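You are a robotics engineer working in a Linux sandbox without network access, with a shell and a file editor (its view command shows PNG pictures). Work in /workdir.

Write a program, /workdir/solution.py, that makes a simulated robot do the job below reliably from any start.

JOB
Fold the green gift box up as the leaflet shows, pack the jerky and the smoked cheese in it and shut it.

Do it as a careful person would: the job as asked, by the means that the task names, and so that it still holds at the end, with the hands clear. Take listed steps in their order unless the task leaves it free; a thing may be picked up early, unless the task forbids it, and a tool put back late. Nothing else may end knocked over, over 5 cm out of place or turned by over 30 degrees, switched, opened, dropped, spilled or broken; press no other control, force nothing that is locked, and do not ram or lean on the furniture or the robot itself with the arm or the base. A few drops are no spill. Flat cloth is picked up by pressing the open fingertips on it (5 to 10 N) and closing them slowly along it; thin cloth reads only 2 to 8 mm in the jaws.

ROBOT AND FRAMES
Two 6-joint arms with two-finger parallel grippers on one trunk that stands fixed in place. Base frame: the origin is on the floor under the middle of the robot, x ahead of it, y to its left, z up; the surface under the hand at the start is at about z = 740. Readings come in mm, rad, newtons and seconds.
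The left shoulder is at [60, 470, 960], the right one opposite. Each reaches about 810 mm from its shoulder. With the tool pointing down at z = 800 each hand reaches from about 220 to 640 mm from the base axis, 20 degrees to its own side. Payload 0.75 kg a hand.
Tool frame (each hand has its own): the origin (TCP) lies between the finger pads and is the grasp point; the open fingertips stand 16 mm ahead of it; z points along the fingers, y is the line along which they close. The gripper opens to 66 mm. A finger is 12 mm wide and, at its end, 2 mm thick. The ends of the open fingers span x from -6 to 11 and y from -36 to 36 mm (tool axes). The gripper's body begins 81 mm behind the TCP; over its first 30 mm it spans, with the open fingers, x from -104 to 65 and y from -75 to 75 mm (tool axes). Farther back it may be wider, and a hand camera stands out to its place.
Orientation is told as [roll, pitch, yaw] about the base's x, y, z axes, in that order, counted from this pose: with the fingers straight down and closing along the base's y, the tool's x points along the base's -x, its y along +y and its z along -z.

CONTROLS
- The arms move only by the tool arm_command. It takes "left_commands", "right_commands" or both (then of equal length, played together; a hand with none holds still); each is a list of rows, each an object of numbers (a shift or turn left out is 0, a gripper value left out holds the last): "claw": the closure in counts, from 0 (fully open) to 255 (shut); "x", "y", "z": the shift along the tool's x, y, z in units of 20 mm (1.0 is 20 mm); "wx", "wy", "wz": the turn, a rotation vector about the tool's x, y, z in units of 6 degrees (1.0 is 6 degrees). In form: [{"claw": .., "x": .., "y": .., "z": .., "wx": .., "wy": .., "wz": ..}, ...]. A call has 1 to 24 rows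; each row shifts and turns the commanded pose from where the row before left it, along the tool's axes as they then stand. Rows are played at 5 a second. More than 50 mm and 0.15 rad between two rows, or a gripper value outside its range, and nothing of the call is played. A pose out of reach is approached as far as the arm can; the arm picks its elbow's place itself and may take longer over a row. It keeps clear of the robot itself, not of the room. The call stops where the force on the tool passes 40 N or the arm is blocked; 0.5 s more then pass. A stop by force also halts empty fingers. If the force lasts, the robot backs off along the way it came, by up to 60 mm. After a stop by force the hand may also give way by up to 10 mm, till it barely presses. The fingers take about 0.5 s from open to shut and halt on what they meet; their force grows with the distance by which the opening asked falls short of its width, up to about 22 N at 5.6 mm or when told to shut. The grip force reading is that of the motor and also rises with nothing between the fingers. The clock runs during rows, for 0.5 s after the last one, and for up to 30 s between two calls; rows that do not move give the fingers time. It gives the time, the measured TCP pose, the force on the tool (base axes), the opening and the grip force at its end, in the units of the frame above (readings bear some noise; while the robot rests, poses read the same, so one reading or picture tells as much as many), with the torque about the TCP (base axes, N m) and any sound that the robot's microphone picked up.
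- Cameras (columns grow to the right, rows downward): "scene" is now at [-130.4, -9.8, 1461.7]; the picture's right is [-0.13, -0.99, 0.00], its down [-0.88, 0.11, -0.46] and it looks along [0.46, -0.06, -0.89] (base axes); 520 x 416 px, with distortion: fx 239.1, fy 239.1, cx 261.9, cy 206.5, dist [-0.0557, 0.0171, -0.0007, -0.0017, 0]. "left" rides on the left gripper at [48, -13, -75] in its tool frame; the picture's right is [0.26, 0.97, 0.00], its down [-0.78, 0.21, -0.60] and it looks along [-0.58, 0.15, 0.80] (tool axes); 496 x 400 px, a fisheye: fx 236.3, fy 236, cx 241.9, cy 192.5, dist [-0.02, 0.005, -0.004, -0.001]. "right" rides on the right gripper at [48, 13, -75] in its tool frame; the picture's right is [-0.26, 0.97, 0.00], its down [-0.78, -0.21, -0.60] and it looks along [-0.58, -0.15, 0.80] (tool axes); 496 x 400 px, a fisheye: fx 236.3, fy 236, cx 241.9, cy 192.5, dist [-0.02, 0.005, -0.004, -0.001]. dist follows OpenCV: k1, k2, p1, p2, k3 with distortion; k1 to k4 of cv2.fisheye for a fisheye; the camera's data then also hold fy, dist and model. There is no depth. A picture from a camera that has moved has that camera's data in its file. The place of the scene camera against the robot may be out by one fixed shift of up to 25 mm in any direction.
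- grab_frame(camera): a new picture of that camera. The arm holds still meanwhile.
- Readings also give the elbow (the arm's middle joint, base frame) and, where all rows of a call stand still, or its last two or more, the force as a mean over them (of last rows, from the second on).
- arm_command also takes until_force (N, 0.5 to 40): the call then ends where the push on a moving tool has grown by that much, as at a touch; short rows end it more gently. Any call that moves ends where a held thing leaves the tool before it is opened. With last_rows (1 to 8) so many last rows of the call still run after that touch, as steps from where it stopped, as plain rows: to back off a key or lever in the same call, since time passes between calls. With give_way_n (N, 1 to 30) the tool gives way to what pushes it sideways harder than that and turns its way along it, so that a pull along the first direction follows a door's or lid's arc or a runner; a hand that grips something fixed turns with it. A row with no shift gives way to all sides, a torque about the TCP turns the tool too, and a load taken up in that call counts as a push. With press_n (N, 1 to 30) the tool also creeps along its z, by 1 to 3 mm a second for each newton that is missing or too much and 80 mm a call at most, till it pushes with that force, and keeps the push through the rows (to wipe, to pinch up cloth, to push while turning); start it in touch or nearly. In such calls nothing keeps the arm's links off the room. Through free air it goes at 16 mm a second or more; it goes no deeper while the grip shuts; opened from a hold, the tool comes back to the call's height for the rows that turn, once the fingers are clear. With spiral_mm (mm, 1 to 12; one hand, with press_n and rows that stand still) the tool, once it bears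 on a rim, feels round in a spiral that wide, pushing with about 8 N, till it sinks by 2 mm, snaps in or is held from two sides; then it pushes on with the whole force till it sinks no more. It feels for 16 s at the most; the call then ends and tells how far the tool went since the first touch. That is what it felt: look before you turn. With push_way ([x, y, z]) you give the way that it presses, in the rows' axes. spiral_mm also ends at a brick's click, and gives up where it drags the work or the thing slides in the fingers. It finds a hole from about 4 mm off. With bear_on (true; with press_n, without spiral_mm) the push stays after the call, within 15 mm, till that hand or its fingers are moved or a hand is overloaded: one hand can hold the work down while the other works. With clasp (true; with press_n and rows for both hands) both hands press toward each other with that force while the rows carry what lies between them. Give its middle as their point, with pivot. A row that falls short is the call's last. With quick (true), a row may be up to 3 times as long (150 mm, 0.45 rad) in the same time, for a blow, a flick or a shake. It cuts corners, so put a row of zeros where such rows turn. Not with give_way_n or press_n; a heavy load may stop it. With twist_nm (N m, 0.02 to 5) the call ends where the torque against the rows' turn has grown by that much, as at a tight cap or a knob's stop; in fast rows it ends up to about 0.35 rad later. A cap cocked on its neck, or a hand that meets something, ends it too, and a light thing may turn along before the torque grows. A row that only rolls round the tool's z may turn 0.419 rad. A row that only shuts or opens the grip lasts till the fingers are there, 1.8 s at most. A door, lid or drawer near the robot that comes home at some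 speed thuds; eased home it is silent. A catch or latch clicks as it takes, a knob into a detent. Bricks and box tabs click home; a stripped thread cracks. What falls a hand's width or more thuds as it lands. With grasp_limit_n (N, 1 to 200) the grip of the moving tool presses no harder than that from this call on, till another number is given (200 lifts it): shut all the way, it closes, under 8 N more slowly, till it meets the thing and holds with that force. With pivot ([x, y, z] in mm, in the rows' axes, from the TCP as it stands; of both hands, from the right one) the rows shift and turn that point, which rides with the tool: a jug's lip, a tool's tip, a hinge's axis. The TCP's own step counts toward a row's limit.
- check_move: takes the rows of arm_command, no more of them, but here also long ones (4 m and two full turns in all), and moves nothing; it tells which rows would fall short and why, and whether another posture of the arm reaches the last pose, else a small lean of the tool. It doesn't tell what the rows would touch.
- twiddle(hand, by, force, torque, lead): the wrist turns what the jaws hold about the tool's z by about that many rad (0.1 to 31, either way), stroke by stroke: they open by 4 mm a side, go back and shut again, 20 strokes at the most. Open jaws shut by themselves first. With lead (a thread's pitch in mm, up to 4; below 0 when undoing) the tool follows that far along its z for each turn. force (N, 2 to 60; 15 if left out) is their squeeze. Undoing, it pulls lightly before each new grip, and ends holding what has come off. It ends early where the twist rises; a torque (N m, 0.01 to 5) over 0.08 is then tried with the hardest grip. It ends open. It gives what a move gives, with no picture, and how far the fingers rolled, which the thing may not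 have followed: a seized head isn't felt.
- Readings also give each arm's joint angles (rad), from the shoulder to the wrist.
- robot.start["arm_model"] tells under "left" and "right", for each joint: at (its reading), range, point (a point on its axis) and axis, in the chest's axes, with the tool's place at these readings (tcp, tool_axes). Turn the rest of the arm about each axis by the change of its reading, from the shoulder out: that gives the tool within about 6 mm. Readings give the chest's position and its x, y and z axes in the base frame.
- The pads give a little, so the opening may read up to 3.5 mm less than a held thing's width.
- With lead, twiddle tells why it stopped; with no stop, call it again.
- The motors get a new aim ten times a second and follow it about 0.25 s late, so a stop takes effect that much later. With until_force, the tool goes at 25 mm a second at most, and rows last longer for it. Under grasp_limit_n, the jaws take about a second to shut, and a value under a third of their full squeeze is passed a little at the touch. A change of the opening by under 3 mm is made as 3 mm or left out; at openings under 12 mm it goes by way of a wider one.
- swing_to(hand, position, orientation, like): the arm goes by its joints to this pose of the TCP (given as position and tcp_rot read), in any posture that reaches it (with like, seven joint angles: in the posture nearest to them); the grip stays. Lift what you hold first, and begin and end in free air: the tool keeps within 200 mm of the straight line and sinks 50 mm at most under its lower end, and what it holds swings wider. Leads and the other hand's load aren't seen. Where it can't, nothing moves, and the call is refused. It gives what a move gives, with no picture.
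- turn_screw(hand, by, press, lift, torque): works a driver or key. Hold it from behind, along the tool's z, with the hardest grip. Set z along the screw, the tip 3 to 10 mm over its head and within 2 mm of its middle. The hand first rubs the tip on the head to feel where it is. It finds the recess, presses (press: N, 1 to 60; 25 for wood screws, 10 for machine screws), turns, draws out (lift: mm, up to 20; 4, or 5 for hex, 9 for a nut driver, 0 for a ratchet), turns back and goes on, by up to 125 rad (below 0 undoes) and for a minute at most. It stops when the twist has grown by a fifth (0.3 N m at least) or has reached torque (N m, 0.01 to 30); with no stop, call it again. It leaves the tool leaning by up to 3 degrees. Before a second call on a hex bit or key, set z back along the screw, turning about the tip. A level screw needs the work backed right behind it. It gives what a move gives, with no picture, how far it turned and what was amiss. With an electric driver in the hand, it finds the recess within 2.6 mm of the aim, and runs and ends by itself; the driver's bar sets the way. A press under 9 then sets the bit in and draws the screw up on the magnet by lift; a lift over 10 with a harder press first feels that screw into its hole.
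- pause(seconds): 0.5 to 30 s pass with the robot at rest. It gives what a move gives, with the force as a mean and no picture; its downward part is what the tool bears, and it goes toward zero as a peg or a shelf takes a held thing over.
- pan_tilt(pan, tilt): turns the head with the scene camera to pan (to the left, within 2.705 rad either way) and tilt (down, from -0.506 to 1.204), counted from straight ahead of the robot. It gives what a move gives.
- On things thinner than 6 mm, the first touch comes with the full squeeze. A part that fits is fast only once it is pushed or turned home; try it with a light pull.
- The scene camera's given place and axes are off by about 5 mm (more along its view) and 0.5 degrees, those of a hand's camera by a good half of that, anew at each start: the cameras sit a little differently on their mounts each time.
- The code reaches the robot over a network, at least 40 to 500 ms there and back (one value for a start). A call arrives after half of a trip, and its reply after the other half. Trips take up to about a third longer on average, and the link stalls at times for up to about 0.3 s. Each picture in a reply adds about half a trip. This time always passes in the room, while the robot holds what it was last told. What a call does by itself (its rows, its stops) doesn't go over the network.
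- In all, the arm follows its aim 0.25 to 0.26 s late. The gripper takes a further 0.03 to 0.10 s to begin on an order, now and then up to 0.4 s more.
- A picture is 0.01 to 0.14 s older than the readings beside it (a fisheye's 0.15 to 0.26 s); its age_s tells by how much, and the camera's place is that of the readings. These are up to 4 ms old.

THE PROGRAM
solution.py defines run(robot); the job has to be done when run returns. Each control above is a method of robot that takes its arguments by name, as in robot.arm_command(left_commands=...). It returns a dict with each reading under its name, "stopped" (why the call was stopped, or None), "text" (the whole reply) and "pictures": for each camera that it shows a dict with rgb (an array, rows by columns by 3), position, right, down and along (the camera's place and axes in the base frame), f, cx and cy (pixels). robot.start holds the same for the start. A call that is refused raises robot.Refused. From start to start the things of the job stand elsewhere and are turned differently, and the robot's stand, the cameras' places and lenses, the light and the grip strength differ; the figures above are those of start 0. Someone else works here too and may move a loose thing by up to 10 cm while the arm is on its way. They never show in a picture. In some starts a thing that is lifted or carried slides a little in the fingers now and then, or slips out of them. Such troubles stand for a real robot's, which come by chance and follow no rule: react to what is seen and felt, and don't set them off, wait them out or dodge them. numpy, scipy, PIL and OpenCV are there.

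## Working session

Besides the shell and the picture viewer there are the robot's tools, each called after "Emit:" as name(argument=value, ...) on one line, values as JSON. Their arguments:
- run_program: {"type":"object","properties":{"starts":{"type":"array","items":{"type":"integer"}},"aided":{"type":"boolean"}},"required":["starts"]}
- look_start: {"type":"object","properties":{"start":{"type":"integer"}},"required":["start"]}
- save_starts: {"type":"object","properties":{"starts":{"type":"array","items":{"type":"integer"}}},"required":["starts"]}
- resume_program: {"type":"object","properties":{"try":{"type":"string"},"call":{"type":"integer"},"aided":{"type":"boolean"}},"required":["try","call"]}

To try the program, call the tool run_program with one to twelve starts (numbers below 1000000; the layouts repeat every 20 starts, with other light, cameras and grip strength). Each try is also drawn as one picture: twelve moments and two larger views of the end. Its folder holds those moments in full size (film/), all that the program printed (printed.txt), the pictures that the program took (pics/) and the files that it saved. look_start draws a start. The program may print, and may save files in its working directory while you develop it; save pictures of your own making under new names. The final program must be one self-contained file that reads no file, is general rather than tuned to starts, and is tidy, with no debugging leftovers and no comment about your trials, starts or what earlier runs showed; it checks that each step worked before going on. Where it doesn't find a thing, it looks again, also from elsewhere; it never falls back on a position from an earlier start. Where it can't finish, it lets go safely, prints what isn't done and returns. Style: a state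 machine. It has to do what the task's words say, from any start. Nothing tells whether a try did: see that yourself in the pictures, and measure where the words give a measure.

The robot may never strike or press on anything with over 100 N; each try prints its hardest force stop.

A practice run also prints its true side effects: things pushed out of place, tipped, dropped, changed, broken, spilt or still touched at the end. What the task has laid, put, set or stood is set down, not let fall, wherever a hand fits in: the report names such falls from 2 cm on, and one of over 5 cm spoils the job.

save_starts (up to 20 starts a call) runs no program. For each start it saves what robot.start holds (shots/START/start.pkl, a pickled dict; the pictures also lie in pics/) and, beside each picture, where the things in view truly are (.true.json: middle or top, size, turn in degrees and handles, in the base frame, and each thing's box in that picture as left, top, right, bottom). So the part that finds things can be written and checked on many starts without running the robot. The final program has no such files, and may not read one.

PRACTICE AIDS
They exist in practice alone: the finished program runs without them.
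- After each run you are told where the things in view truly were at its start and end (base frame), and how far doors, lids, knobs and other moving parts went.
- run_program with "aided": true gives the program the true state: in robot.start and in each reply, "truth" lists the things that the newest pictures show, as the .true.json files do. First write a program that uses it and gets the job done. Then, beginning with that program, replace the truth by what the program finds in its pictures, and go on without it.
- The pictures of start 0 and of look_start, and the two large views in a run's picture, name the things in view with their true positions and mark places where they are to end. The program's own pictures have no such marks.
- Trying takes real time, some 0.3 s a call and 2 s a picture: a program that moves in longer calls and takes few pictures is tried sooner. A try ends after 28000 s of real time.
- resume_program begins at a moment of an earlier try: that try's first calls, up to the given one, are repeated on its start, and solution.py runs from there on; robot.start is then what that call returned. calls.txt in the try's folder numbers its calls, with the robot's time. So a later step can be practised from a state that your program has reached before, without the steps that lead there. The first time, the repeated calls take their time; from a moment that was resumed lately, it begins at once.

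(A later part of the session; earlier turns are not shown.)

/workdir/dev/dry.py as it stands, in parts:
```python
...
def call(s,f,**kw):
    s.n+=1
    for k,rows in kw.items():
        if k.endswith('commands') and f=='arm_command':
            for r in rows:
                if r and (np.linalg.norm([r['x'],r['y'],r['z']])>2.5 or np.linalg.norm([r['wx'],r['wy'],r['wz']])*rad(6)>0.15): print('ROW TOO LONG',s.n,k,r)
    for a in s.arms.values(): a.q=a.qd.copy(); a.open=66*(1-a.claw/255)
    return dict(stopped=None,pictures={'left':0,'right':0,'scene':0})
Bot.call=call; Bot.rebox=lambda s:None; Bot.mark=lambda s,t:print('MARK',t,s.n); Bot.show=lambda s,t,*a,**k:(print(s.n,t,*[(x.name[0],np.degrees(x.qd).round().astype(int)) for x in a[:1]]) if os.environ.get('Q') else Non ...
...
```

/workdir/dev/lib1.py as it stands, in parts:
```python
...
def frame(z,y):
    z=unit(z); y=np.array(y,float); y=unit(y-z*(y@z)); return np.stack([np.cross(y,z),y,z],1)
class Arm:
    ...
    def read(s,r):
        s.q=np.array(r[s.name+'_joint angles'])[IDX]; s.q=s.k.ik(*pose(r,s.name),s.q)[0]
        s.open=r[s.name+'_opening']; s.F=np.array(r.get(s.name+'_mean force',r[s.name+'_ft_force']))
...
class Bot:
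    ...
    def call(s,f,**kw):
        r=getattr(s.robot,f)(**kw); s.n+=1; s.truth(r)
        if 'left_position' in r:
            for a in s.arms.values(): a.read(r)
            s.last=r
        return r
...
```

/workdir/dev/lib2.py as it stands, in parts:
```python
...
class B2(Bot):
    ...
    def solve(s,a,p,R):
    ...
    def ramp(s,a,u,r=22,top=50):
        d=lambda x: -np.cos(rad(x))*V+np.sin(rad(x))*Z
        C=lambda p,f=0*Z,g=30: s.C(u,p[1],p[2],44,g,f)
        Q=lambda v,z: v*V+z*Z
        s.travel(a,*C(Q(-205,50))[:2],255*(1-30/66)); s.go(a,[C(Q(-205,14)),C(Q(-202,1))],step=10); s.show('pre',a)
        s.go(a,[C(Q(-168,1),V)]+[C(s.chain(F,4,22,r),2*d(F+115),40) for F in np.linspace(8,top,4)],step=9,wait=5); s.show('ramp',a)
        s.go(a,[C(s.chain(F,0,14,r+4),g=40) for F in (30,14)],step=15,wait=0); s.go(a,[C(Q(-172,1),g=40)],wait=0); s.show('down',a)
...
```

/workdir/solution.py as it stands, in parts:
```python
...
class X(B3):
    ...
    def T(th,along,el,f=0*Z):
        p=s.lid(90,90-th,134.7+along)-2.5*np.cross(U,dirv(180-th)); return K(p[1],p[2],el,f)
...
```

```bash
mkdir -p /workdir/dev/parts; cd /workdir/dev/parts; cat > 1_base.py <<'E'
"""Fold the green gift box as its leaflet shows, pack the jerky and the cheese, and shut it.

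The job is a state machine (class Job). It works through two helpers: Estimate fits a
jointed model of the box to the green outline in the pictures, and learns on the flat
blank how far arms and cameras are off; Rig turns fingertip paths into commands for the
soft arms.

Lengths are in mm, forces in N, angles of the box in degrees. The box frame has its origin
on the table under the middle of the box's floor; V points to the lid, U along the lid's
hinge, away from the robot, and Z up.
"""
from collections import Counter, namedtuple

import cv2
import numpy as np
from scipy.ndimage import map_coordinates
from scipy.spatial import cKDTree
from scipy.spatial.transform import Rotation

U, V, Z = np.eye(3)
NO_FORCE = np.zeros(3)
TABLE = 740.0
PLATE_EDGE, PLATE_TOP = 165.0, 820.0      # the robot's own base plate
TIP = 16.0                                # fingertips ahead of the TCP
OPEN = 66.0


class Trouble(Exception):
    """A step did not go as planned."""


# ---------------------------------------------------------------- geometry

def sin(degrees):
    return np.sin(np.radians(degrees))


def cos(degrees):
    return np.cos(np.radians(degrees))


def vec(*values):
    return np.array(values, float)


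def unit(v):
    return np.asarray(v, float) / np.linalg.norm(v)


def spin(rotation_vector):
    return Rotation.from_rotvec(rotation_vector).as_matrix()


def turn(axis, degrees):
    return spin(unit(axis) * np.radians(degrees))


def turn_between(a, b):
    """The rotation vector, in the axes a, that takes them to the axes b."""
    return Rotation.from_matrix(a.T @ b).as_rotvec()


def heading(azimuth):
    return cos(azimuth) * U + sin(azimuth) * V


def rising(elevation):
    """The direction that rises from V toward Z, and beyond toward -V."""
    return cos(elevation) * V + sin(elevation) * Z


def tool(fingers, jaws):
    """Tool axes with the fingers along one direction, closing as nearly as can be along another."""
    z = unit(fingers)
    y = unit(jaws - z * (jaws @ z))
    return np.stack([np.cross(y, z), y, z], 1)


def leaning(azimuth, lean, jaws):
    """Tool axes with the fingers down and the wrist leaning toward an azimuth."""
    return tool(-sin(lean) * heading(azimuth) - cos(lean) * Z, jaws)


def from_behind(elevation):
    """Tool axes for a hand that comes from the lid's side, one finger above the other."""
    return tool(-rising(elevation), -rising(elevation + 90))


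# ---------------------------------------------------------------- the box and the food

Panel = namedtuple("Panel", "parent hinge outward outline")
Pack = namedtuple("Pack", "length width height slot")

CARD = 3.0
SIDE_HINGE, SIDE_HEIGHT, EAR_HINGE = 86.5, 53.2, 78.3
FRONT_HINGE, INNER_HINGE, INNER_HEIGHT = -81.6, -141.3, 50.2
WING_HINGE, FLAP_HINGE = 81.6, 287.7
FAR, NEAR = 1, -1
FRONT, BACK = -1, 1
PACKS = {"smoked cheese": Pack(100, 44, 22, 31), "jerky": Pack(112, 50, 20, -30)}


def blank_panels():
    """The panels as they lie in the flat blank, each after the one that it hangs on."""
    def mirrored(half):
        return half + [(-u, v) for u, v in reversed(half)]

    panels = {
        "floor": (None, (0, 0), V, mirrored([(86.5, -81.6), (86.5, 81.7)])),
        "front": ("floor", (0, FRONT_HINGE), -V, mirrored([(88, -134.7), (88, -81.6)])),
        "top": ("front", (0, -134.7), -V, mirrored([(85, -141.3), (86, -134.7)])),
        "inner": ("top", (0, INNER_HINGE), -V, mirrored(
            [(30, -191.5), (32, -194.3), (62, -194.3), (64, -191.5), (81.5, -191.5), (84, -141.3)])),
        "back": ("floor", (0, 81.7), V, mirrored([(86, 81.7), (86, 134.7)])),
        "lid": ("back", (0, 134.7), V, mirrored([(81.6, 134.7), (81.6, FLAP_HINGE)])),
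        "flap": ("lid", (0, FLAP_HINGE), V, mirrored([(76.5, FLAP_HINGE), (65, 331)])),
    }
    side = [(86.5, -78.3), (139.7, -78.3), (139.7, 78.3), (86.5, 78.3)]
    ear = [(89.5, 78.3), (138, 78.3), (138, 119), (128, 137), (89.5, 137)]
    wing = [(81.6, 140.5), (90, 142), (103, 151), (115, 168), (126.5, 190), (126.5, 265), (81.6, 281)]
    for su in (FAR, NEAR):
        panels["side", su] = ("floor", (su * SIDE_HINGE, 0), su * U, [(su * u, v) for u, v in side])
        panels["wing", su] = ("lid", (su * WING_HINGE, 0), su * U, [(su * u, v) for u, v in wing])
        for sv in (FRONT, BACK):
            panels["ear", su, sv] = (("side", su), (0, sv * EAR_HINGE), sv * V,
                                     [(su * u, sv * v) for u, v in ear])
    return {name: Panel(parent, vec(*hinge, CARD / 2), outward, np.array(outline, float))
            for name, (parent, hinge, outward, outline) in panels.items()}


def rim(outline, spacing=5.0):
    """Points round a flat outline, at mid-thickness, and the outline's direction at each."""
    points, directions = [], []
    for a, b in zip(outline, np.roll(outline, -1, 0)):
        count = int(np.ceil(np.linalg.norm(b - a) / spacing))
        for t in (np.arange(count) + 0.5) / count:
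            points.append([*(a + (b - a) * t), CARD / 2])
            directions.append([*unit(b - a), 0])
    return np.array(points), np.array(directions)


PANELS = blank_panels()
HINGES = [name for name in PANELS if name != "floor"]
RIMS = {name: rim(panel.outline) for name, panel in PANELS.items()}


def on_inner_wall(front, top, inner, reach, proud=CARD / 2):
    """The point on the inner wall's outer face, reach from its hinge, at these three folds."""
    def along(angle):
        return rising(180 - angle)
    return (FRONT_HINGE * V + CARD / 2 * Z + 53.1 * along(front) + 6.6 * along(front + top)
            + reach * along(front + top + inner) + proud * along(front + top + inner - 90))


def on_lid(back, lid, v):
    """The point on the lid's middle line that lies at v in the flat blank."""
    return 81.7 * V + CARD / 2 * Z + 53 * rising(back) + (v - 134.7) * rising(back + lid)


# ---------------------------------------------------------------- the arms

JOINTS = [0, 1, 3, 4, 5, 6]               # the third reading is a fixed joint
FINGERS_DOWN = np.diag([-1.0, 1.0, -1.0])


def read_pose(reply, hand):
    angles = Rotation.from_euler("xyz", reply[hand + "_tcp_rot"])
    return vec(*reply[hand + "_position"]), angles.as_matrix() @ FINGERS_DOWN


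class Chain:
    """The kinematics of one arm, from its joint readings to its TCP."""

    def __init__(self, start, hand):
        model, chest = start["arm_model"][hand], vec(*start["chest position"])
        self.at = np.array(model["at"])[JOINTS]
        self.limits = np.array(model["range"])[JOINTS]
        self.points = np.array(model["point"])[JOINTS] + chest
        self.axes = np.array([unit(model["axis"][i]) for i in JOINTS])
        self.tcp = chest + model["tcp"]
        self.tool_axes = Rotation.from_matrix(np.array(model["tool_axes"]).T).as_matrix()

    def forward(self, q):
        """The TCP's position and axes, its Jacobian, and a point on each joint's axis."""
        rotation, shift, axes, points = np.eye(3), np.zeros(3), [], []
        for step, axis, point in zip(spin(self.axes * (q - self.at)[:, None]), self.axes, self.points):
            axes.append(rotation @ axis)
            points.append(rotation @ point + shift)
            shift = shift + rotation @ (point - step @ point)
            rotation = rotation @ step
        position, axes, points = rotation @ self.tcp + shift, np.array(axes), np.array(points)
        jacobian = np.vstack([np.cross(axes, position - points).T, axes.T])
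        return position, rotation @ self.tool_axes, jacobian, points

    def inverse(self, position, axes, q):
        """The joint angles near q for a pose of the TCP, and by how much they miss it."""
        weights = vec(1, 1, 1, 200, 200, 200)
        for _ in range(80):
            now, now_axes, jacobian, _ = self.forward(q)
            error = np.r_[position - now, now_axes @ turn_between(now_axes, axes)] * weights
            miss = np.linalg.norm(error)
            if miss < 0.01:
                break
            jacobian = jacobian * weights[:, None]
            step = np.linalg.solve(jacobian.T @ jacobian + np.eye(6) * (4 + 10 * miss), jacobian.T @ error)
            q = np.clip(q + step / max(1, np.abs(step).max() / 0.3), *self.limits.T)
        return q, miss

    def posture(self, position, axes):
        """Like inverse, in the posture with the least twist of the forearm."""
        def bearing(point):
            return np.arctan2(*(point - self.points[0])[1::-1])
        waist = self.at[0] + (bearing(position) - bearing(self.tcp)) * self.axes[0, 2]
        found = [self.inverse(position, axes, vec(waist, 0.3, 1.2, 0, 1.6, roll)) for roll in (0, -2, 2)]
        return min(found, key=lambda f: 10 * f[1] + abs(f[0][3]))


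E
cat > 2_vision.py <<'E'
# ---------------------------------------------------------------- seeing

class View:
    """One picture: its lens, its colours against the table's wood, and its green outline."""

    def __init__(self, camera, picture):
        self.camera = camera
        self.lens = {key: picture[key] for key in ("model", "dist", "f", "fy", "cx", "cy")}
        self.position = vec(*picture["position"])
        self.axes = Rotation.from_matrix(
            np.stack([picture["right"], picture["down"], picture["along"]], 1)).as_matrix()
        self.rgb = cv2.GaussianBlur(picture["rgb"].astype(np.float32), (0, 0), 0.7)
        warmth = self.rgb[..., 0] - self.rgb[..., 2]
        wood = np.median(self.rgb[warmth > 0.6 * np.percentile(warmth, 96)], 0)
        red, green, blue = np.log((self.rgb + 8) / (wood + 8)).transpose(2, 0, 1)
        self.light = np.maximum(red, green)
        self.yellow = (red + green) / 2 - blue
        self.purple = (red + blue) / 2 - green
        self.green = (green - red > 0.3) & (self.purple < -0.1) & (green > -2.1)
        self.woody = (np.abs(self.purple) < 0.1) & (np.abs(self.yellow - 0.08) < 0.2) & (self.light > -1.3)
        self.other = ~self.green & (self.woody | (self.light > -0.45))
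        self.white = (self.yellow < -0.14) & (self.light > -0.45) & ~self.green
        self.trace_outline()

    def trace_outline(self):
        """Finds the points, with their normals, where green card meets something light."""
        mask = cv2.morphologyEx(self.green.astype(np.uint8), cv2.MORPH_OPEN, np.ones((2, 2)))
        contours, _ = cv2.findContours(mask, cv2.RETR_LIST, cv2.CHAIN_APPROX_NONE)
        points = np.vstack([c[:, 0] for c in contours if len(c) > 30] + [np.zeros((1, 2))])
        soft = cv2.GaussianBlur(mask.astype(np.float32), (0, 0), 2)
        normals = -np.stack([self.sample(np.gradient(soft, axis=a), points) for a in (1, 0)], 1)
        normals /= np.linalg.norm(normals, axis=1, keepdims=True) + 1e-9
        offsets = np.arange(-3.5, 3.6, 0.5)
        across = points[:, None] + normals[:, None] * offsets[:, None]
        profile = self.sample(self.rgb[..., 1] - self.rgb[..., 0], across)
        inside, outside = profile[:, :3].mean(1), profile[:, -3:].mean(1)
        share = np.clip((profile - outside[:, None]) / np.maximum(inside - outside, 1)[:, None], 0, 1)
        points = points + normals * (0.5 * share.sum(1) - 3.75)[:, None]
        keep = (self.sample(self.other, points + 3 * normals) > 0.5) & (inside - outside > 10)
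        keep[-1] = True
        self.edges, self.normals = points[keep], normals[keep]
        self.tree = cKDTree(np.c_[self.edges, 15 * self.normals])

    @staticmethod
    def sample(image, pixels):
        return map_coordinates(image.astype(np.float32), [pixels[..., 1], pixels[..., 0]], order=1)

    def project(self, points, position, axes):
        """The pixels of points in the base frame, with the camera at the given pose."""
        x, y, z = np.moveaxis((points - position) @ axes, -1, 0)
        lens, k = self.lens, self.lens["dist"]
        if lens["model"] == "fisheye":
            radius = np.hypot(x, y) + 1e-9
            angle = np.arctan2(radius, z)
            t = np.minimum(angle, 1.3) ** 2
            scale = angle * (1 + t * (k[0] + t * (k[1] + t * (k[2] + t * k[3])))) / radius
            a, b = x * scale, y * scale
        else:
            x, y = x / np.maximum(z, 1), y / np.maximum(z, 1)
            t = x * x + y * y
            scale = 1 + t * (k[0] + t * (k[1] + t * k[4]))
            a = x * scale + 2 * k[2] * x * y + k[3] * (t + 2 * x * x)
            b = y * scale + 2 * k[3] * x * y + k[2] * (t + 2 * y * y)
        return np.stack([lens["f"] * a + lens["cx"], lens["fy"] * b + lens["cy"]], -1)


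Outline = namedtuple("Outline", "points pixels normals gradient panels")
Fit = namedtuple("Fit", "x spread matched share")


class Estimate:
    """A Kalman filter over the errors of arms and cameras and the pose and folds of the box.

    For each arm it holds six joint offsets, the shift and turn of its camera on the mount and
    the shift of its base. The last six numbers are a picture's own error of pose.
    """

    ARMS = {"left": slice(0, 15), "right": slice(15, 30)}
    SCENE, POSE, FOLDS, JITTER = slice(30, 36), slice(36, 39), slice(39, 53), slice(53, 59)
    ARM_SPREAD = [0.04] * 6 + [3] * 3 + [0.006] * 3 + [3] * 3
    LOOSE = vec(25, 25, 8)

    def __init__(self, start):
        self.chains = {hand: Chain(start, hand) for hand in self.ARMS}
        self.mounts = {}
        for hand in self.ARMS:
            view, (position, axes) = View(hand, start["pictures"][hand]), read_pose(start, hand)
            self.mounts[hand] = axes.T @ (view.position - position), axes.T @ view.axes
        self.x = np.zeros(59)
        self.spread = np.diag(np.r_[self.ARM_SPREAD * 2, [15] * 3, [0.01] * 3, self.LOOSE,
                                    [0.3] * 14, [0.6] * 3, [0.002] * 3] ** 2)

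    @property
    def pose(self):
        return self.x[self.POSE].copy()

    def index(self, hinge):
        return self.FOLDS.start + HINGES.index(hinge)

    def angle(self, hinge):
        return self.x[self.index(hinge)]

    def doubt(self, hinge):
        return np.sqrt(self.spread[self.index(hinge), self.index(hinge)])

    @staticmethod
    def loosened(spread, where, deviations):
        spread, where = spread.copy(), np.r_[where]
        spread[where, :] = spread[:, where] = 0
        spread[where, where] = np.square(deviations)
        return spread

    def expect(self, hinge, angle, deviation=5.0):
        self.x[self.index(hinge)] = angle
        self.spread = self.loosened(self.spread, self.index(hinge), deviation)

    def expect_pose(self, pose):
        self.x[self.POSE] = pose
        self.spread = self.loosened(self.spread, self.POSE, self.LOOSE)

    def end_calibration(self):
        self.spread = self.loosened(self.spread, slice(0, self.POSE.start), 0)
        self.spread = self.loosened(self.spread, self.JITTER, [1] * 3 + [0.004] * 3)

    def touched(self, hand, q, height):
        """Takes in that the fingertips are at this height with the joints at q."""
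        position, axes, jacobian, _ = self.chains[hand].forward(q + self.x[self.ARMS[hand]][:6])
        row = np.zeros(len(self.x))
        row[self.ARMS[hand]] = np.r_[jacobian[2] + np.cross(jacobian[3:].T, TIP * axes[:, 2])[:, 2],
                                     np.zeros(6), Z]
        error = height - position[2] - TIP * axes[2, 2] - self.x[self.ARMS[hand]][14]
        gain = self.spread @ row / (row @ self.spread @ row + 0.6 ** 2)
        self.x += gain * error
        self.spread -= np.outer(gain, row @ self.spread)

    def view(self, camera, picture, q=None):
        view = View(camera, picture)
        if camera in self.ARMS:
            offset, tilt = self.mounts[camera]
            axes = view.axes @ tilt.T
            view.q, _ = self.chains[camera].inverse(view.position - axes @ offset, axes, q)
        return view

    def camera(self, view, x):
        """The camera's true pose, and how it shifts and turns with each number of x."""
        twists = np.zeros((6, len(x)))
        twists[:, self.JITTER] = np.eye(6)
        if view.camera in self.ARMS:
            errors, (offset, tilt) = x[self.ARMS[view.camera]], self.mounts[view.camera]
            position, axes, jacobian, _ = self.chains[view.camera].forward(view.q + errors[:6])
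            lever = axes @ (offset + errors[6:9])
            jacobian[:3] += np.cross(jacobian[3:].T, lever).T
            twists[:, self.ARMS[view.camera]] = np.c_[jacobian, np.kron(np.eye(2), axes), np.eye(6, 3)]
            position, axes = position + lever + errors[12:], axes @ spin(errors[9:12]) @ tilt
        else:
            twists[:, self.SCENE] = np.eye(6)
            position, axes = view.position + x[self.SCENE][:3], spin(x[self.SCENE][3:]) @ view.axes
        return position + x[self.JITTER][:3], spin(x[self.JITTER][3:]) @ axes, twists

    def placed(self, x):
        """For each panel, the rotation and shift that take it from the blank to the base frame."""
        placed = {"floor": (turn(Z, x[self.POSE][2]), vec(*x[self.POSE][:2], TABLE))}
        for name, angle in zip(HINGES, x[self.FOLDS]):
            panel = PANELS[name]
            rotation, shift = placed[panel.parent]
            fold = turn(np.cross(panel.outward, Z), angle)
            placed[name] = rotation @ fold, shift + rotation @ (panel.hinge - fold @ panel.hinge)
        return placed

    def drawn(self, view, x):
        """The mask of the box in the picture, and the rims of the faces that the camera sees."""
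        position, axes, _ = self.camera(view, x)
        mask, faces = np.zeros(view.green.shape, np.uint8), []
        for name, (rotation, shift) in self.placed(x).items():
            points = RIMS[name][0] @ rotation.T + shift
            face = rotation[:, 2] * CARD / 2 * np.sign((position - points[0]) @ rotation[:, 2])
            pixels = view.project(points + face, position, axes)
            cv2.fillPoly(mask, [np.round(pixels * 16).astype(np.int32)], 1, shift=4)
            faces.append((points + face, RIMS[name][1] @ rotation.T))
        return mask, faces

    def outline(self, view, x):
        """The points of the model that lie on its outline in the picture."""
        position, axes, _ = self.camera(view, x)
        mask, faces = self.drawn(view, x)
        points, directions = (np.vstack(part) for part in zip(*faces))
        panels = np.repeat(np.arange(len(faces)), [len(face[0]) for face in faces])
        pixels = view.project(points, position, axes)
        slopes = np.stack([view.project(points + 0.1 * e, position, axes) - pixels for e in np.eye(3)], 2) / 0.1
        tangents = np.einsum("nij,nj->ni", slopes, directions)
        normals = tangents[:, ::-1] * [1, -1] / (np.linalg.norm(tangents, axis=1, keepdims=True) + 1e-9)
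        ahead, behind = ((view.sample(mask, pixels + s * 2.5 * normals)
                          + view.sample(mask, pixels + s * 4 * normals)) / 2 for s in (1, -1))
        normals[ahead > behind] *= -1
        at_plate = points[:, 0] + (position - points)[:, 0] * np.clip(
            (PLATE_TOP - points[:, 2]) / np.maximum(position[2] - points[:, 2], 1), 0, 1)
        keep = ((np.minimum(ahead, behind) < 0.05) & (np.maximum(ahead, behind) > 0.7)
                & np.all((pixels > 6) & (pixels < np.array(mask.shape[::-1]) - 7), 1)
                & (at_plate > PLATE_EDGE + 12))
        gradient = np.einsum("ni,nij->nj", normals, slopes)
        return Outline(points[keep], pixels[keep], normals[keep], gradient[keep], panels[keep])

    def jacobian(self, view, x, outline):
        """How far each outline point moves along its normal with each number of x."""
        def by_twist(point):
            return np.c_[outline.gradient, np.cross(outline.points - point, outline.gradient)]
        position, _, twists = self.camera(view, x)
        jacobian, placed = -by_twist(position) @ twists, self.placed(x)
        jacobian[:, self.POSE] = by_twist(placed["floor"][1])[:, [0, 1, 5]] * [1, 1, np.radians(1)]
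        for number, name in enumerate(PANELS):
            mine = outline.panels == number
            while name != "floor" and mine.any():
                (rotation, shift), panel = placed[name], PANELS[name]
                axis = rotation @ np.cross(panel.outward, Z) * np.radians(1)
                jacobian[mine, self.index(name)] = by_twist(rotation @ panel.hinge + shift)[mine, 3:] @ axis
                name = panel.parent
        return jacobian

    def fit(self, view, prior, spread, x, slack=1.0):
        """Draws the model's outline, starting at x, onto the outline in the picture."""
        matched, share, narrowed = 0, 0.0, spread
        for _ in range(12):
            outline = self.outline(view, x)
            if len(outline.points) < 10:
                return Fit(prior, spread, 0, 0.0)
            jacobian = self.jacobian(view, x, outline)
            noise = np.hypot(0.5, 0.8 * np.linalg.norm(outline.gradient, axis=1))
            play = slack * np.sqrt(np.einsum("ni,ij,nj->n", jacobian, spread, jacobian))
            sigma = np.hypot(noise, np.minimum(play, 25 * slack))
            _, nearest = view.tree.query(np.c_[outline.pixels, 15 * outline.normals])
            offsets = view.edges[nearest] - outline.pixels
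            errors = np.sum(offsets * outline.normals, 1)
            found = ((np.linalg.norm(offsets, axis=1) < 3 + 3 * sigma)
                     & (np.sum(view.normals[nearest] * outline.normals, 1) > 0.8))
            weights = found / (3 * sigma ** 2) / (1 + (errors / (2 * sigma)) ** 2) ** 2
            narrowed = np.linalg.solve(np.eye(len(x)) + spread @ (jacobian.T * weights) @ jacobian, spread)
            x = prior + narrowed @ (jacobian.T @ (weights * (errors + jacobian @ (x - prior))))
            slack *= 0.6
            good = found & (np.abs(errors) < 2.5 * noise)
            in_sight = good | np.all([view.sample(view.green | view.other, outline.pixels + s * outline.normals) > 0.9
                                      for s in (-5, 5)], 0)
            matched, share = good.sum(), good.sum() / max(in_sight.sum(), 1)
        return Fit(x, (narrowed + narrowed.T) / 2, matched, share)

    def search(self, view, x, reach, yaws):
        """The best pose of the box on a coarse grid around x."""
        position, axes, _ = self.camera(view, x)
        green, other = (cv2.GaussianBlur(m.astype(np.float32), (0, 0), 1.5) for m in (view.green, view.other))
        steps = np.arange(-reach, reach + 1, 8.0)
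        shifts = np.array([(dx, dy, 0) for dx in steps for dy in steps])
        best = -np.inf, x
        for yaw in yaws:
            turned = x.copy()
            turned[self.POSE] += [0, 0, yaw]
            outline = self.outline(view, turned)
            points, gradient = outline.points[::3], outline.gradient[::3]
            outward = 8 * gradient / np.linalg.norm(gradient, axis=1, keepdims=True)
            inner, outer = (view.project(points + s * outward + shifts[:, None], position, axes) for s in (-1, 1))
            scores = np.sum(view.sample(green, inner) * view.sample(other, outer), 1)
            turned[self.POSE] += shifts[scores.argmax()]
            best = max(best, (scores.max(), turned), key=lambda b: b[0])
        return best[1]

    def scan(self, view, x, hinge, angles):
        """Sets one fold of x to the angle that covers the picture's green best."""
        expected, costs = x[self.index(hinge)], []
        for angle in angles:
            x[self.index(hinge)] = angle
            mask = self.drawn(view, x)[0] > 0
            costs.append(np.sum(mask & view.other) + np.sum(~mask & view.green))
        costs = np.array(costs) + 3.0 * np.abs(np.array(angles) - expected)
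        x[self.index(hinge)] = angles[costs.argmin()]

    def observe(self, view, unsure=(), anywhere=False):
        """Takes in a picture and tells whether the box was found in it.

        The folds in unsure are tried through their whole range. A box that is no longer where
        it was is searched for around that place.
        """
        prior, loose = self.x.copy(), self.loosened(self.spread, self.POSE, self.LOOSE)
        fit = self.fit(view, prior, loose, prior)
        if fit.share < 0.8 or fit.matched < 40:
            reach, yaws = (200, range(-180, 180, 6)) if anywhere else (120, range(-30, 31, 5))
            moved = self.search(view, prior, reach, yaws)
            other = self.fit(view, moved, loose, moved, 0.4)
            if other.matched * other.share > 1.3 * fit.matched * fit.share:
                fit, prior = other, moved
        if unsure:
            x = fit.x.copy()
            for hinge in unsure:
                self.scan(view, x, hinge, range(-40, 131, 6))
                prior[self.index(hinge)] = x[self.index(hinge)]
            fit = self.fit(view, prior, loose, x, 0.6)
        if fit.share < 0.55 or fit.matched < 30:
            return False
        shift = fit.x[self.POSE] - self.pose
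        if shift @ np.linalg.solve((fit.spread + self.spread)[self.POSE, self.POSE], shift) < 20:
            prior[self.POSE] = self.pose
            fit = self.fit(view, prior, self.spread, fit.x, 0.1)
        jitter = np.sqrt(np.diag(self.spread)[self.JITTER])
        self.x, self.spread = fit.x, self.loosened(fit.spread, self.JITTER, jitter)
        self.x[self.JITTER] = 0
        return True

    def from_above(self, view, image, xs, ys, height):
        """An image of the view laid onto a level plane: a row for each x, a column for each y."""
        position, axes, _ = self.camera(view, self.x)
        grid = np.stack(np.meshgrid(xs, ys, [TABLE + height], indexing="ij"), -1)[:, :, 0]
        return view.sample(image, view.project(grid, position, axes))

    def find_pack(self, view, name, low, high):
        """The x, y and yaw of a pack of food between two corners on the table, or None."""
        pack, cell = PACKS[name], 2.0
        if name == "jerky":
            colour = np.clip((view.purple - 0.07) / 0.12, 0, 1) * (view.light < -0.15) * (view.yellow > -0.2 - view.purple)
        else:
            colour = np.clip((view.yellow - 0.2) / 0.25, 0, 1) * (view.light > -0.6) * (view.purple < 0) * ~view.green
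        xs, ys = (np.arange(a - 70, b + 71, cell) for a, b in zip(low, high))
        body = self.from_above(view, colour, xs, ys, 0.65 * pack.height)
        label = self.from_above(view, view.white, xs, ys, pack.height)
        dx, dy = np.mgrid[-35:36, -35:36] * cell
        best = 0.45, None
        for yaw in range(0, 180, 3):
            def inside(length, width):
                along, across = dx * cos(yaw) + dy * sin(yaw), dy * cos(yaw) - dx * sin(yaw)
                return (np.clip((length / 2 - abs(along)) / cell + 0.5, 0, 1)
                        * np.clip((width / 2 - abs(across)) / cell + 0.5, 0, 1))
            whole, middle = inside(pack.length, pack.width), inside(pack.length / 2, pack.width * 0.45)
            ring, around = whole - middle, inside(pack.length + 20, pack.width + 20) - whole
            score = (cv2.filter2D(body, -1, 0.7 * (ring / ring.sum() - around / around.sum()))
                     + cv2.filter2D(label, -1, 0.4 * (middle / middle.sum() - ring / ring.sum())))[35:-35, 35:-35]
            i, j = np.unravel_index(score.argmax(), score.shape)
            if score[i, j] > best[0]:
                best = score[i, j], vec(xs[i + 35], ys[j + 35], yaw)
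        return best[1]


E
cd /workdir; cat > dev/t1.py <<'E'
import sys,pickle,json,glob,time
src=''.join(open(f'/workdir/dev/parts/{n}.py').read() for n in('1_base','2_vision'))
exec(src)
np.set_printoptions(precision=1,suppress=True,linewidth=200)
for s in range(20):
    st=pickle.load(open(f'shots/{s}/start.pkl','rb')); T={}
    for f in glob.glob(f'shots/{s}/pics/*.true.json'):
        for t in json.load(open(f))['things']: T[t['name']]=t
    e=Estimate(st); e.expect_pose([380,100,0]); t0=time.time()
    v=e.view('scene',st['pictures']['scene']); ok=e.observe(v,anywhere=True); b=T['green gift box']
    out=f"{s} {ok} {time.time()-t0:.1f}s {e.pose-[*b['centre'][:2],b['yaw']]}"
    for h in('left','right'):
        w=e.view(h,st['pictures'][h],np.array(st[h+'_joint angles'])[JOINTS]); ok=e.observe(w); f=e.fit(w,e.x,e.spread,e.x,.1); out+=f' {h[0]} {ok} {f.matched} {f.share:.2f}'
    out+=f" {e.pose-[*b['centre'][:2],b['yaw']]}"; t0=time.time()
    for n in PACKS:
        p=e.find_pack(v,n,(220,-450),(700,50)); t=T[n]
        out+=f" {n[0]} "+('None' if p is None else str((p-[*t['centre'][:2],t['yaw']]+90)%180-90))
    print(out,f'{time.time()-t0:.1f}s')
E
python3 dev/t1.py
```

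```text
0 True 0.5s [27.9 21.9  0.3] l True 286 0.99 r True 107 0.97 [15.6  1.2 -0. ] s None j [19. -1.  0.] 1.7s
1 True 0.5s [35.3 28.5  0.2] l True 205 0.96 r True 140 0.99 [ 8.3  8.  -0.1] s [ 5.  9. -2.] j [10.  4.  0.] 1.8s
2 True 0.5s [22.6 12.3 -0.6] l True 191 0.97 r True 117 0.98 [13.7  6.7 -0.2] s None j [12.  4.  0.] 1.8s
3 True 6.2s [10.  21.4  1. ] l True 274 0.98 r True 108 0.98 [3.4 5.7 0.7] s [ 8.  6. -2.] j [5. 4. 1.] 1.5s
4 True 5.7s [ 20.2 -33.6  -0.5] l True 284 0.98 r False 0 0.00 [  9.7 -11.   -0.4] s None j [ 12. -12.   0.] 1.6s
5 True 0.4s [ 12.9 -24.5  -0.2] l True 195 0.97 r True 174 0.86 [ 2.9 -5.8  0. ] s None j [ 8. -8. -1.] 1.7s
6 True 0.4s [ 3.3 -4.3 -0.8] l True 252 0.98 r True 91 0.86 [ 5.8 -2.  -0.8] s None j [ 8. -4.  1.] 1.5s
7 True 0.4s [25.1 -1.6  0.6] l True 267 0.97 r True 66 0.97 [8.7 2.  0.5] s None j [15.  1.  1.] 1.7s
8 True 0.5s [ 2.7 49.6  1.1] l True 281 0.99 r True 132 0.74 [13.   6.6  0.9] s None j [12.  4. -2.] 1.9s
9 True 6.6s [ 13.9 -24.    0.9] l True 239 0.96 r True 165 0.97 [7.8 5.2 0.7] s None j [12.  0.  1.] 1.6s
10 True 0.4s [ 13.4 -29.7   0.7] l True 261 0.98 r False 0 0.00 [  7.  -11.    0.8] s None j [ 11. -15.   0.] 1.9s
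11 True 0.6s [-3.2 -3.1  0.3] l True 264 0.99 r True 164 0.88 [ 3.3 -4.5  0.4] s None j [10. -5. -1.] 1.6s
12 True 5.7s [5.2 2.9 0.2] l True 185 0.95 r False 0 0.00 [10.8  6.   0.1] s None j [13.  3.  0.] 1.8s
13 True 6.5s [40.1 11.9  1.2] l True 230 0.93 r True 88 0.98 [11.   3.1  1.1] s None j [16.  0.  1.] 1.8s
14 True 5.6s [ -1.2 -11.5   0.5] l True 219 0.97 r True 97 0.98 [ 7.  -0.2  0.1] s None j [12. -3. -1.] 1.8s
15 True 7.6s [-3.3 10.2  0.3] l True 197 0.96 r True 122 0.98 [ 5.6 -1.3  0.4] s None j [ 7. -3.  1.] 1.6s
16 True 6.8s [-5.8 27.9 -0. ] l True 258 0.98 r True 105 0.86 [2.5 9.1 0. ] s None j [ 1. 10.  1.] 1.7s
17 True 6.9s [12.5 26.8 -0.6] l True 284 0.97 r True 185 0.95 [14.7  7.4 -0.5] s [12. 11.  1.] j [14.  7. -1.] 1.8s
18 True 0.5s [26.   6.3  1.2] l True 276 0.97 r True 115 0.97 [ 8.6 -1.4  1. ] s None j [15. -4.  0.] 1.7s
19 True 0.5s [-2.8 -6.2  0.5] l True 279 0.98 r True 182 0.92 [ 3.6 -4.   0.5] s None j [ 8. -7.  1.] 1.7s
```

```bash
cd /workdir; cat > dev/t2.py <<'E'
import sys,pickle,json,glob,time
exec(''.join(open(f'/workdir/dev/parts/{n}.py').read() for n in('1_base','2_vision')))
np.set_printoptions(precision=2,suppress=True,linewidth=200)
rows=[]
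for s in range(0,20,2):
    st=pickle.load(open(f'shots/{s}/start.pkl','rb')); T={}
    for f in glob.glob(f'shots/{s}/pics/*.true.json'):
        for t in json.load(open(f))['things']: T[t['name']]=t
    e=Estimate(st); b=T['green gift box']; e.expect_pose([*b['centre'][:2],b['yaw']]); e.spread=e.loosened(e.spread,e.POSE,.5); e.LOOSE=vec(.5,.5,.5)
    v=e.view('scene',st['pictures']['scene']); e.x=e.fit(v,e.x,e.spread,e.x).x
    col=[]
    for n in PACKS:
        c=T[n]['centre']; xs=np.arange(c[0]+80,c[0]-80,-1.); ys=np.arange(c[1]+80,c[1]-80,-1.)
        A=lambda im:e.from_above(v,im,xs,ys,15)
        col+=[np.stack([A(v.rgb[...,k]) for k in(2,1,0)],-1), np.stack([128-A(v.yellow)*300,128+A(v.purple)*300,128+A(v.yellow)*200],-1)]
        print(s,n,np.percentile(A(v.yellow),[1,50,97]),np.percentile(A(v.purple),[3,50,97]),end=' ')
    print(); rows.append(np.vstack(col))
cv2.imwrite('v.png',np.clip(np.hstack(rows),0,255).astype(np.uint8))
E
python3 dev/t2.py
```

```text
0 smoked cheese [-0.25 -0.    0.25] [-0.1  -0.    0.06] 0 jerky [-0.23 -0.02  0.12] [-0.01  0.01  0.21] 
2 smoked cheese [-0.23  0.04  0.25] [-0.06 -0.01  0.04] 2 jerky [-0.22  0.01  0.1 ] [-0.01  0.    0.23] 
4 smoked cheese [-0.16  0.02  0.38] [-0.1  -0.    0.01] 4 jerky [-0.23 -0.03  0.17] [-0.    0.01  0.24] 
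6 smoked cheese [-0.21  0.    0.31] [-0.08 -0.    0.04] 6 jerky [-0.22 -0.04  0.09] [-0.21  0.    0.19] 
8 smoked cheese [-0.1   0.02  0.27] [-0.07 -0.01  0.02] 8 jerky [-0.21 -0.02  0.11] [-0.1   0.01  0.18] 
10 smoked cheese [-0.17 -0.    0.24] [-0.07  0.    0.03] 10 jerky [-0.22 -0.04  0.18] [0.   0.01 0.23] 
12 smoked cheese [-0.16 -0.01  0.32] [-0.1   0.    0.02] 12 jerky [-0.21 -0.04  0.03] [-0.01  0.01  0.14] 
14 smoked cheese [-0.27 -0.04  0.37] [-0.1   0.01  0.05] 14 jerky [-0.21 -0.02  0.06] [-0.    0.    0.17] 
16 smoked cheese [-0.18  0.01  0.33] [-0.09 -0.    0.02] 16 jerky [-0.3  -0.03  0.06] [-0.01  0.01  0.24] 
18 smoked cheese [-0.16  0.02  0.34] [-0.09 -0.    0.02] 18 jerky [-0.22 -0.03  0.05] [-0.    0.01  0.22] 
```

View /workdir/v.png

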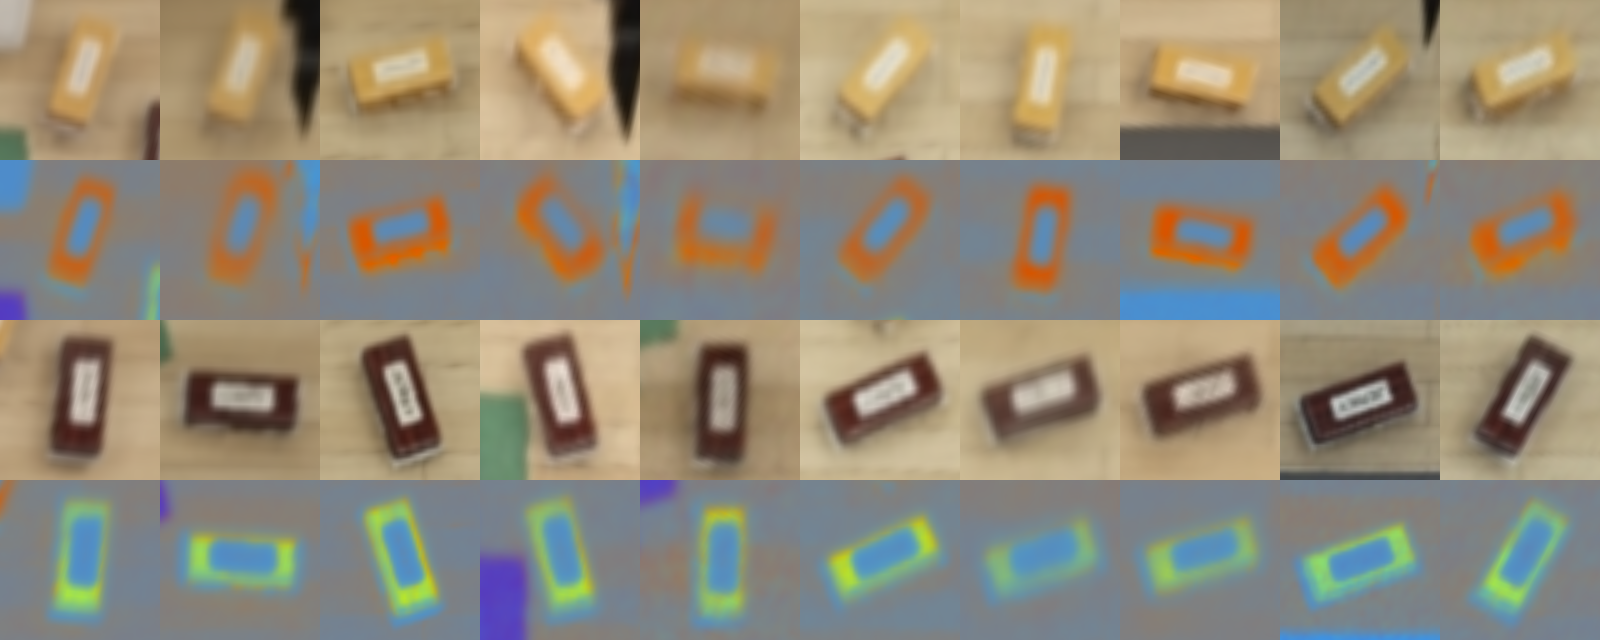

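```bash
cd /workdir; python3 - <<'E'
p='dev/parts/2_vision.py'; s=open(p).read()
a=s.index('        if name == "jerky":'); b=s.index('        xs, ys = (np.arange(a - 70')
s=s[:a]+'''        if name == "jerky":
            colour = ramp(view.purple, 0.03, 0.12) * ramp(view.light, -0.1, -0.3) * (view.yellow + 2 * view.purple > -0.05)
        else:
            colour = ramp(view.yellow, 0.05, 0.2) * ramp(view.light, -0.6, -0.25) * ramp(view.purple, 0.01, -0.03) * ~view.green
'''+s[b:]
s=s.replace('self.white = (self.yellow < -0.14) & (self.light > -0.45) & ~self.green','self.white = ramp(self.yellow, -0.03, -0.14) * (self.light > -0.45) * ~self.green')
s=s.replace('inside(pack.length / 2, pack.width * 0.45)','inside(pack.length * 0.55, pack.width * 0.45)')
s=s.replace('best = 0.45, None','best = 0.4, None')
open(p,'w').write(s)
p='dev/parts/1_base.py'; s=open(p).read()
s=s.replace('''def spin(''','''def ramp(x, zero, one):
    return np.clip((x - zero) / (one - zero), 0, 1)


def spin(''',1)
open(p,'w').write(s)
E
cat > dev/t2.py <<'E'
import sys,pickle,json,glob,time
exec(''.join(open(f'/workdir/dev/parts/{n}.py').read() for n in('1_base','2_vision')).replace('return best[1]\n\n\n','return best\n\n\n').replace('best = 0.4, None','best = -1, None'))
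np.set_printoptions(precision=0,suppress=True,linewidth=200)
for s in range(20):
    st=pickle.load(open(f'shots/{s}/start.pkl','rb')); T={}
    for f in glob.glob(f'shots/{s}/pics/*.true.json'):
        for t in json.load(open(f))['things']: T[t['name']]=t
    e=Estimate(st); b=T['green gift box']; e.expect_pose([*b['centre'][:2],b['yaw']]); e.spread=e.loosened(e.spread,e.POSE,.5); out=str(s)
    for cam in('scene','right'):
        v=e.view(cam,st['pictures'][cam],np.array(st['right_joint angles'])[JOINTS]); e.x=e.fit(v,e.x,e.spread,e.x).x; e.x[e.JITTER]=0
        for n in PACKS:
            t=T[n]; sc,p=e.find_pack(v,n,(220,-450),(700,50)); out+=f" {cam[0]}{n[0]} {sc:.2f} {(p-[*t['centre'][:2],t['yaw']]+[0,0,90])%[1e9,1e9,180]*[0,0,1]-[0,0,90]+np.r_[p[:2]-t['centre'][:2],0]}"
            if cam=='scene':
                f=max(e.find_pack(v,n,(220,-700),(700,t['centre'][1]-70))[0],e.find_pack(v,n,(220,t['centre'][1]+70),(700,300))[0]); out+=f' f{f:.2f}'
    print(out)
E
python3 dev/t2.py
```

```text
0 ss 0.69 [10. -2.  1.] f0.31 sj 0.83 [ 5. -3.  0.] f0.25 rs 0.84 [4. 2. 1.] rj 0.61 [ 3. -1.  0.]
1 ss 0.61 [-1.  1.  1.] f0.25 sj 0.73 [ 4. -4.  0.] f0.25 rs 0.50 [-7. -3. -2.] rj 0.89 [ 0. -6.  0.]
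2 ss 0.43 [10. -2.  2.] f0.25 sj 0.83 [ 0. -2.  0.] f0.26 rs 0.72 [6. 0. 2.] rj 0.37 [  0. -24.   0.]
3 ss 0.74 [ 6. -2. -2.] f0.26 sj 0.89 [1. 0. 1.] f0.28 rs 0.77 [2. 0. 1.] rj 0.38 [1. 0. 1.]
4 ss 0.54 [ 8.  1. -5.] f0.34 sj 0.90 [ 4. -2.  0.] f0.29 rs 0.26 [120. -39. -74.] rj 0.28 [274.  78.  12.]
5 ss 0.63 [ 7. -3.  0.] f0.33 sj 0.88 [ 4. -2. -1.] f0.27 rs 0.83 [ 3. -5.  0.] rj 0.93 [ 2. -2. -1.]
6 ss 0.47 [9. 3. 1.] f0.26 sj 0.85 [6. 0. 1.] f0.26 rs 0.66 [ 9. -3. -2.] rj 0.95 [ 2. -2.  1.]
7 ss 0.38 [ 7.  2. 10.] f0.31 sj 0.78 [ 5. -1.  1.] f0.26 rs 0.53 [-1.  4.  4.] rj 0.61 [3. 3. 1.]
8 ss 0.41 [  5.  -3. -13.] f0.26 sj 0.83 [-2. -2.  1.] f0.25 rs 0.67 [ 3. -3. -1.] rj 0.58 [-4. -2.  1.]
9 ss 0.59 [ 8. -3.  1.] f0.32 sj 0.82 [ 4. -4.  1.] f0.27 rs 0.86 [ 2. -1.  1.] rj 0.33 [ 2. 26.  1.]
10 ss 0.60 [10. -6.  2.] f0.29 sj 0.84 [ 3. -3.  0.] f0.28 rs 0.13 [-18.  46.  59.] rj 0.15 [109.  23. -81.]
11 ss 0.62 [10.  0. -3.] f0.28 sj 0.89 [ 4. -1. -1.] f0.30 rs 0.79 [8. 0. 0.] rj 0.93 [ 2. -1. -1.]
12 ss 0.68 [ 3. -3.  1.] f0.28 sj 0.70 [ 3. -3.  0.] f0.28 rs 0.17 [ 141. -267.   82.] rj 0.14 [ -11. -269.  -36.]
13 ss 0.52 [11. -4.  3.] f0.26 sj 0.87 [ 4. -4.  1.] f0.27 rs 0.89 [ 1. -2.  0.] rj 0.28 [292. 160. -47.]
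14 ss 0.61 [ 4. -2.  1.] f0.26 sj 0.79 [ 6. -3. -1.] f0.26 rs 0.35 [176.  -8.  25.] rj 0.96 [ 2. -1. -1.]
15 ss 0.47 [ 6. -5.  0.] f0.27 sj 0.86 [ 1. -1. -2.] f0.28 rs 0.79 [ 4. -3.  0.] rj 0.65 [-1. -3. -2.]
16 ss 0.63 [ 4. -1.  3.] f0.28 sj 0.90 [-1.  0.  1.] f0.29 rs 0.76 [ 2. -3.  0.] rj 0.86 [-3.  0. -2.]
17 ss 0.66 [0. 1. 1.] f0.34 sj 0.87 [-2.  1. -1.] f0.29 rs 0.80 [ 0. -1.  1.] rj 0.86 [-2. -1. -1.]
18 ss 0.51 [ 8. -3.  2.] f0.33 sj 0.86 [ 5. -4.  0.] f0.29 rs 0.62 [ 4. -1.  2.] rj 0.74 [1. 0. 0.]
19 ss 0.54 [11.  0. -2.] f0.28 sj 0.77 [ 4. -3.  1.] f0.27 rs 0.77 [5. 2. 1.] rj 0.94 [ 2. -1.  1.]
```

```bash
cd /workdir; python3 - <<'E'
p='dev/parts/2_vision.py'; s=open(p).read()
a=s.index('            score = (cv2.filter2D(body'); b=s.index('            i, j = np.unravel_index')
s=s[:a]+'''            shape = cv2.filter2D(body, -1, ring / ring.sum() - around / around.sum()).clip(0)
            labelled = cv2.filter2D(label, -1, middle / middle.sum() - ring / ring.sum()).clip(0)
            score = (shape ** 0.65 * labelled ** 0.35)[35:-35, 35:-35]
'''+s[b:]
s=s.replace('''        best = 0.4, None''','''        best = 0.0, None''').replace('''        return best[1]


''','''        return best


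''') if False else s
s=s.replace('best = 0.4, None','best = 0.0, None')
i=s.rindex('return best[1]'); s=s[:i]+'return best'+s[i+14:]
s=s.replace('"""The x, y and yaw of a pack of food between two corners on the table, or None."""','"""The best match, from 0 to 1, for a pack between two corners, and its x, y and yaw."""')
open(p,'w').write(s)
E
sed -i "s/.replace('return best\[1\].*$/.replace('best = 0.0, None','best = -1, None'))/" dev/t2.py; python3 dev/t2.py | sed 's/\[[^]]*\]//g' | awk '{a=a" "$3;b=b" "$4;c=c" "$6;d=d" "$7;e=e" "$9;f=f" "$11} END{print a;print b;print c;print d;print e;print f}'
```

```text
 0.62 0.55 0.38 0.67 0.48 0.57 0.43 0.34 0.37 0.52 0.53 0.56 0.61 0.46 0.56 0.42 0.57 0.59 0.45 0.48
 f0.08 f0.13 f0.17 f0.13 f0.15 f0.18 f0.14 f0.11 f0.16 f0.18 f0.14 f0.15 f0.15 f0.18 f0.17 f0.15 f0.18 f0.14 f0.17 f0.15
 0.75 0.65 0.75 0.80 0.82 0.79 0.77 0.70 0.74 0.74 0.76 0.80 0.62 0.79 0.70 0.78 0.81 0.78 0.78 0.69
 f0.17 f0.16 f0.16 f0.21 f0.18 f0.09 f0.09 f0.16 f0.12 f0.23 f0.16 f0.18 f0.15 f0.17 f0.14 f0.15 f0.17 f0.16 f0.16 f0.17
 0.76 0.41 0.64 0.70 0.08 0.76 0.60 0.48 0.59 0.78 0.01 0.71 0.00 0.81 0.05 0.72 0.68 0.73 0.55 0.70
 0.55 0.81 0.33 0.34 0.09 0.85 0.86 0.55 0.53 0.28 0.10 0.84 0.08 0.03 0.87 0.59 0.78 0.78 0.67 0.85
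```

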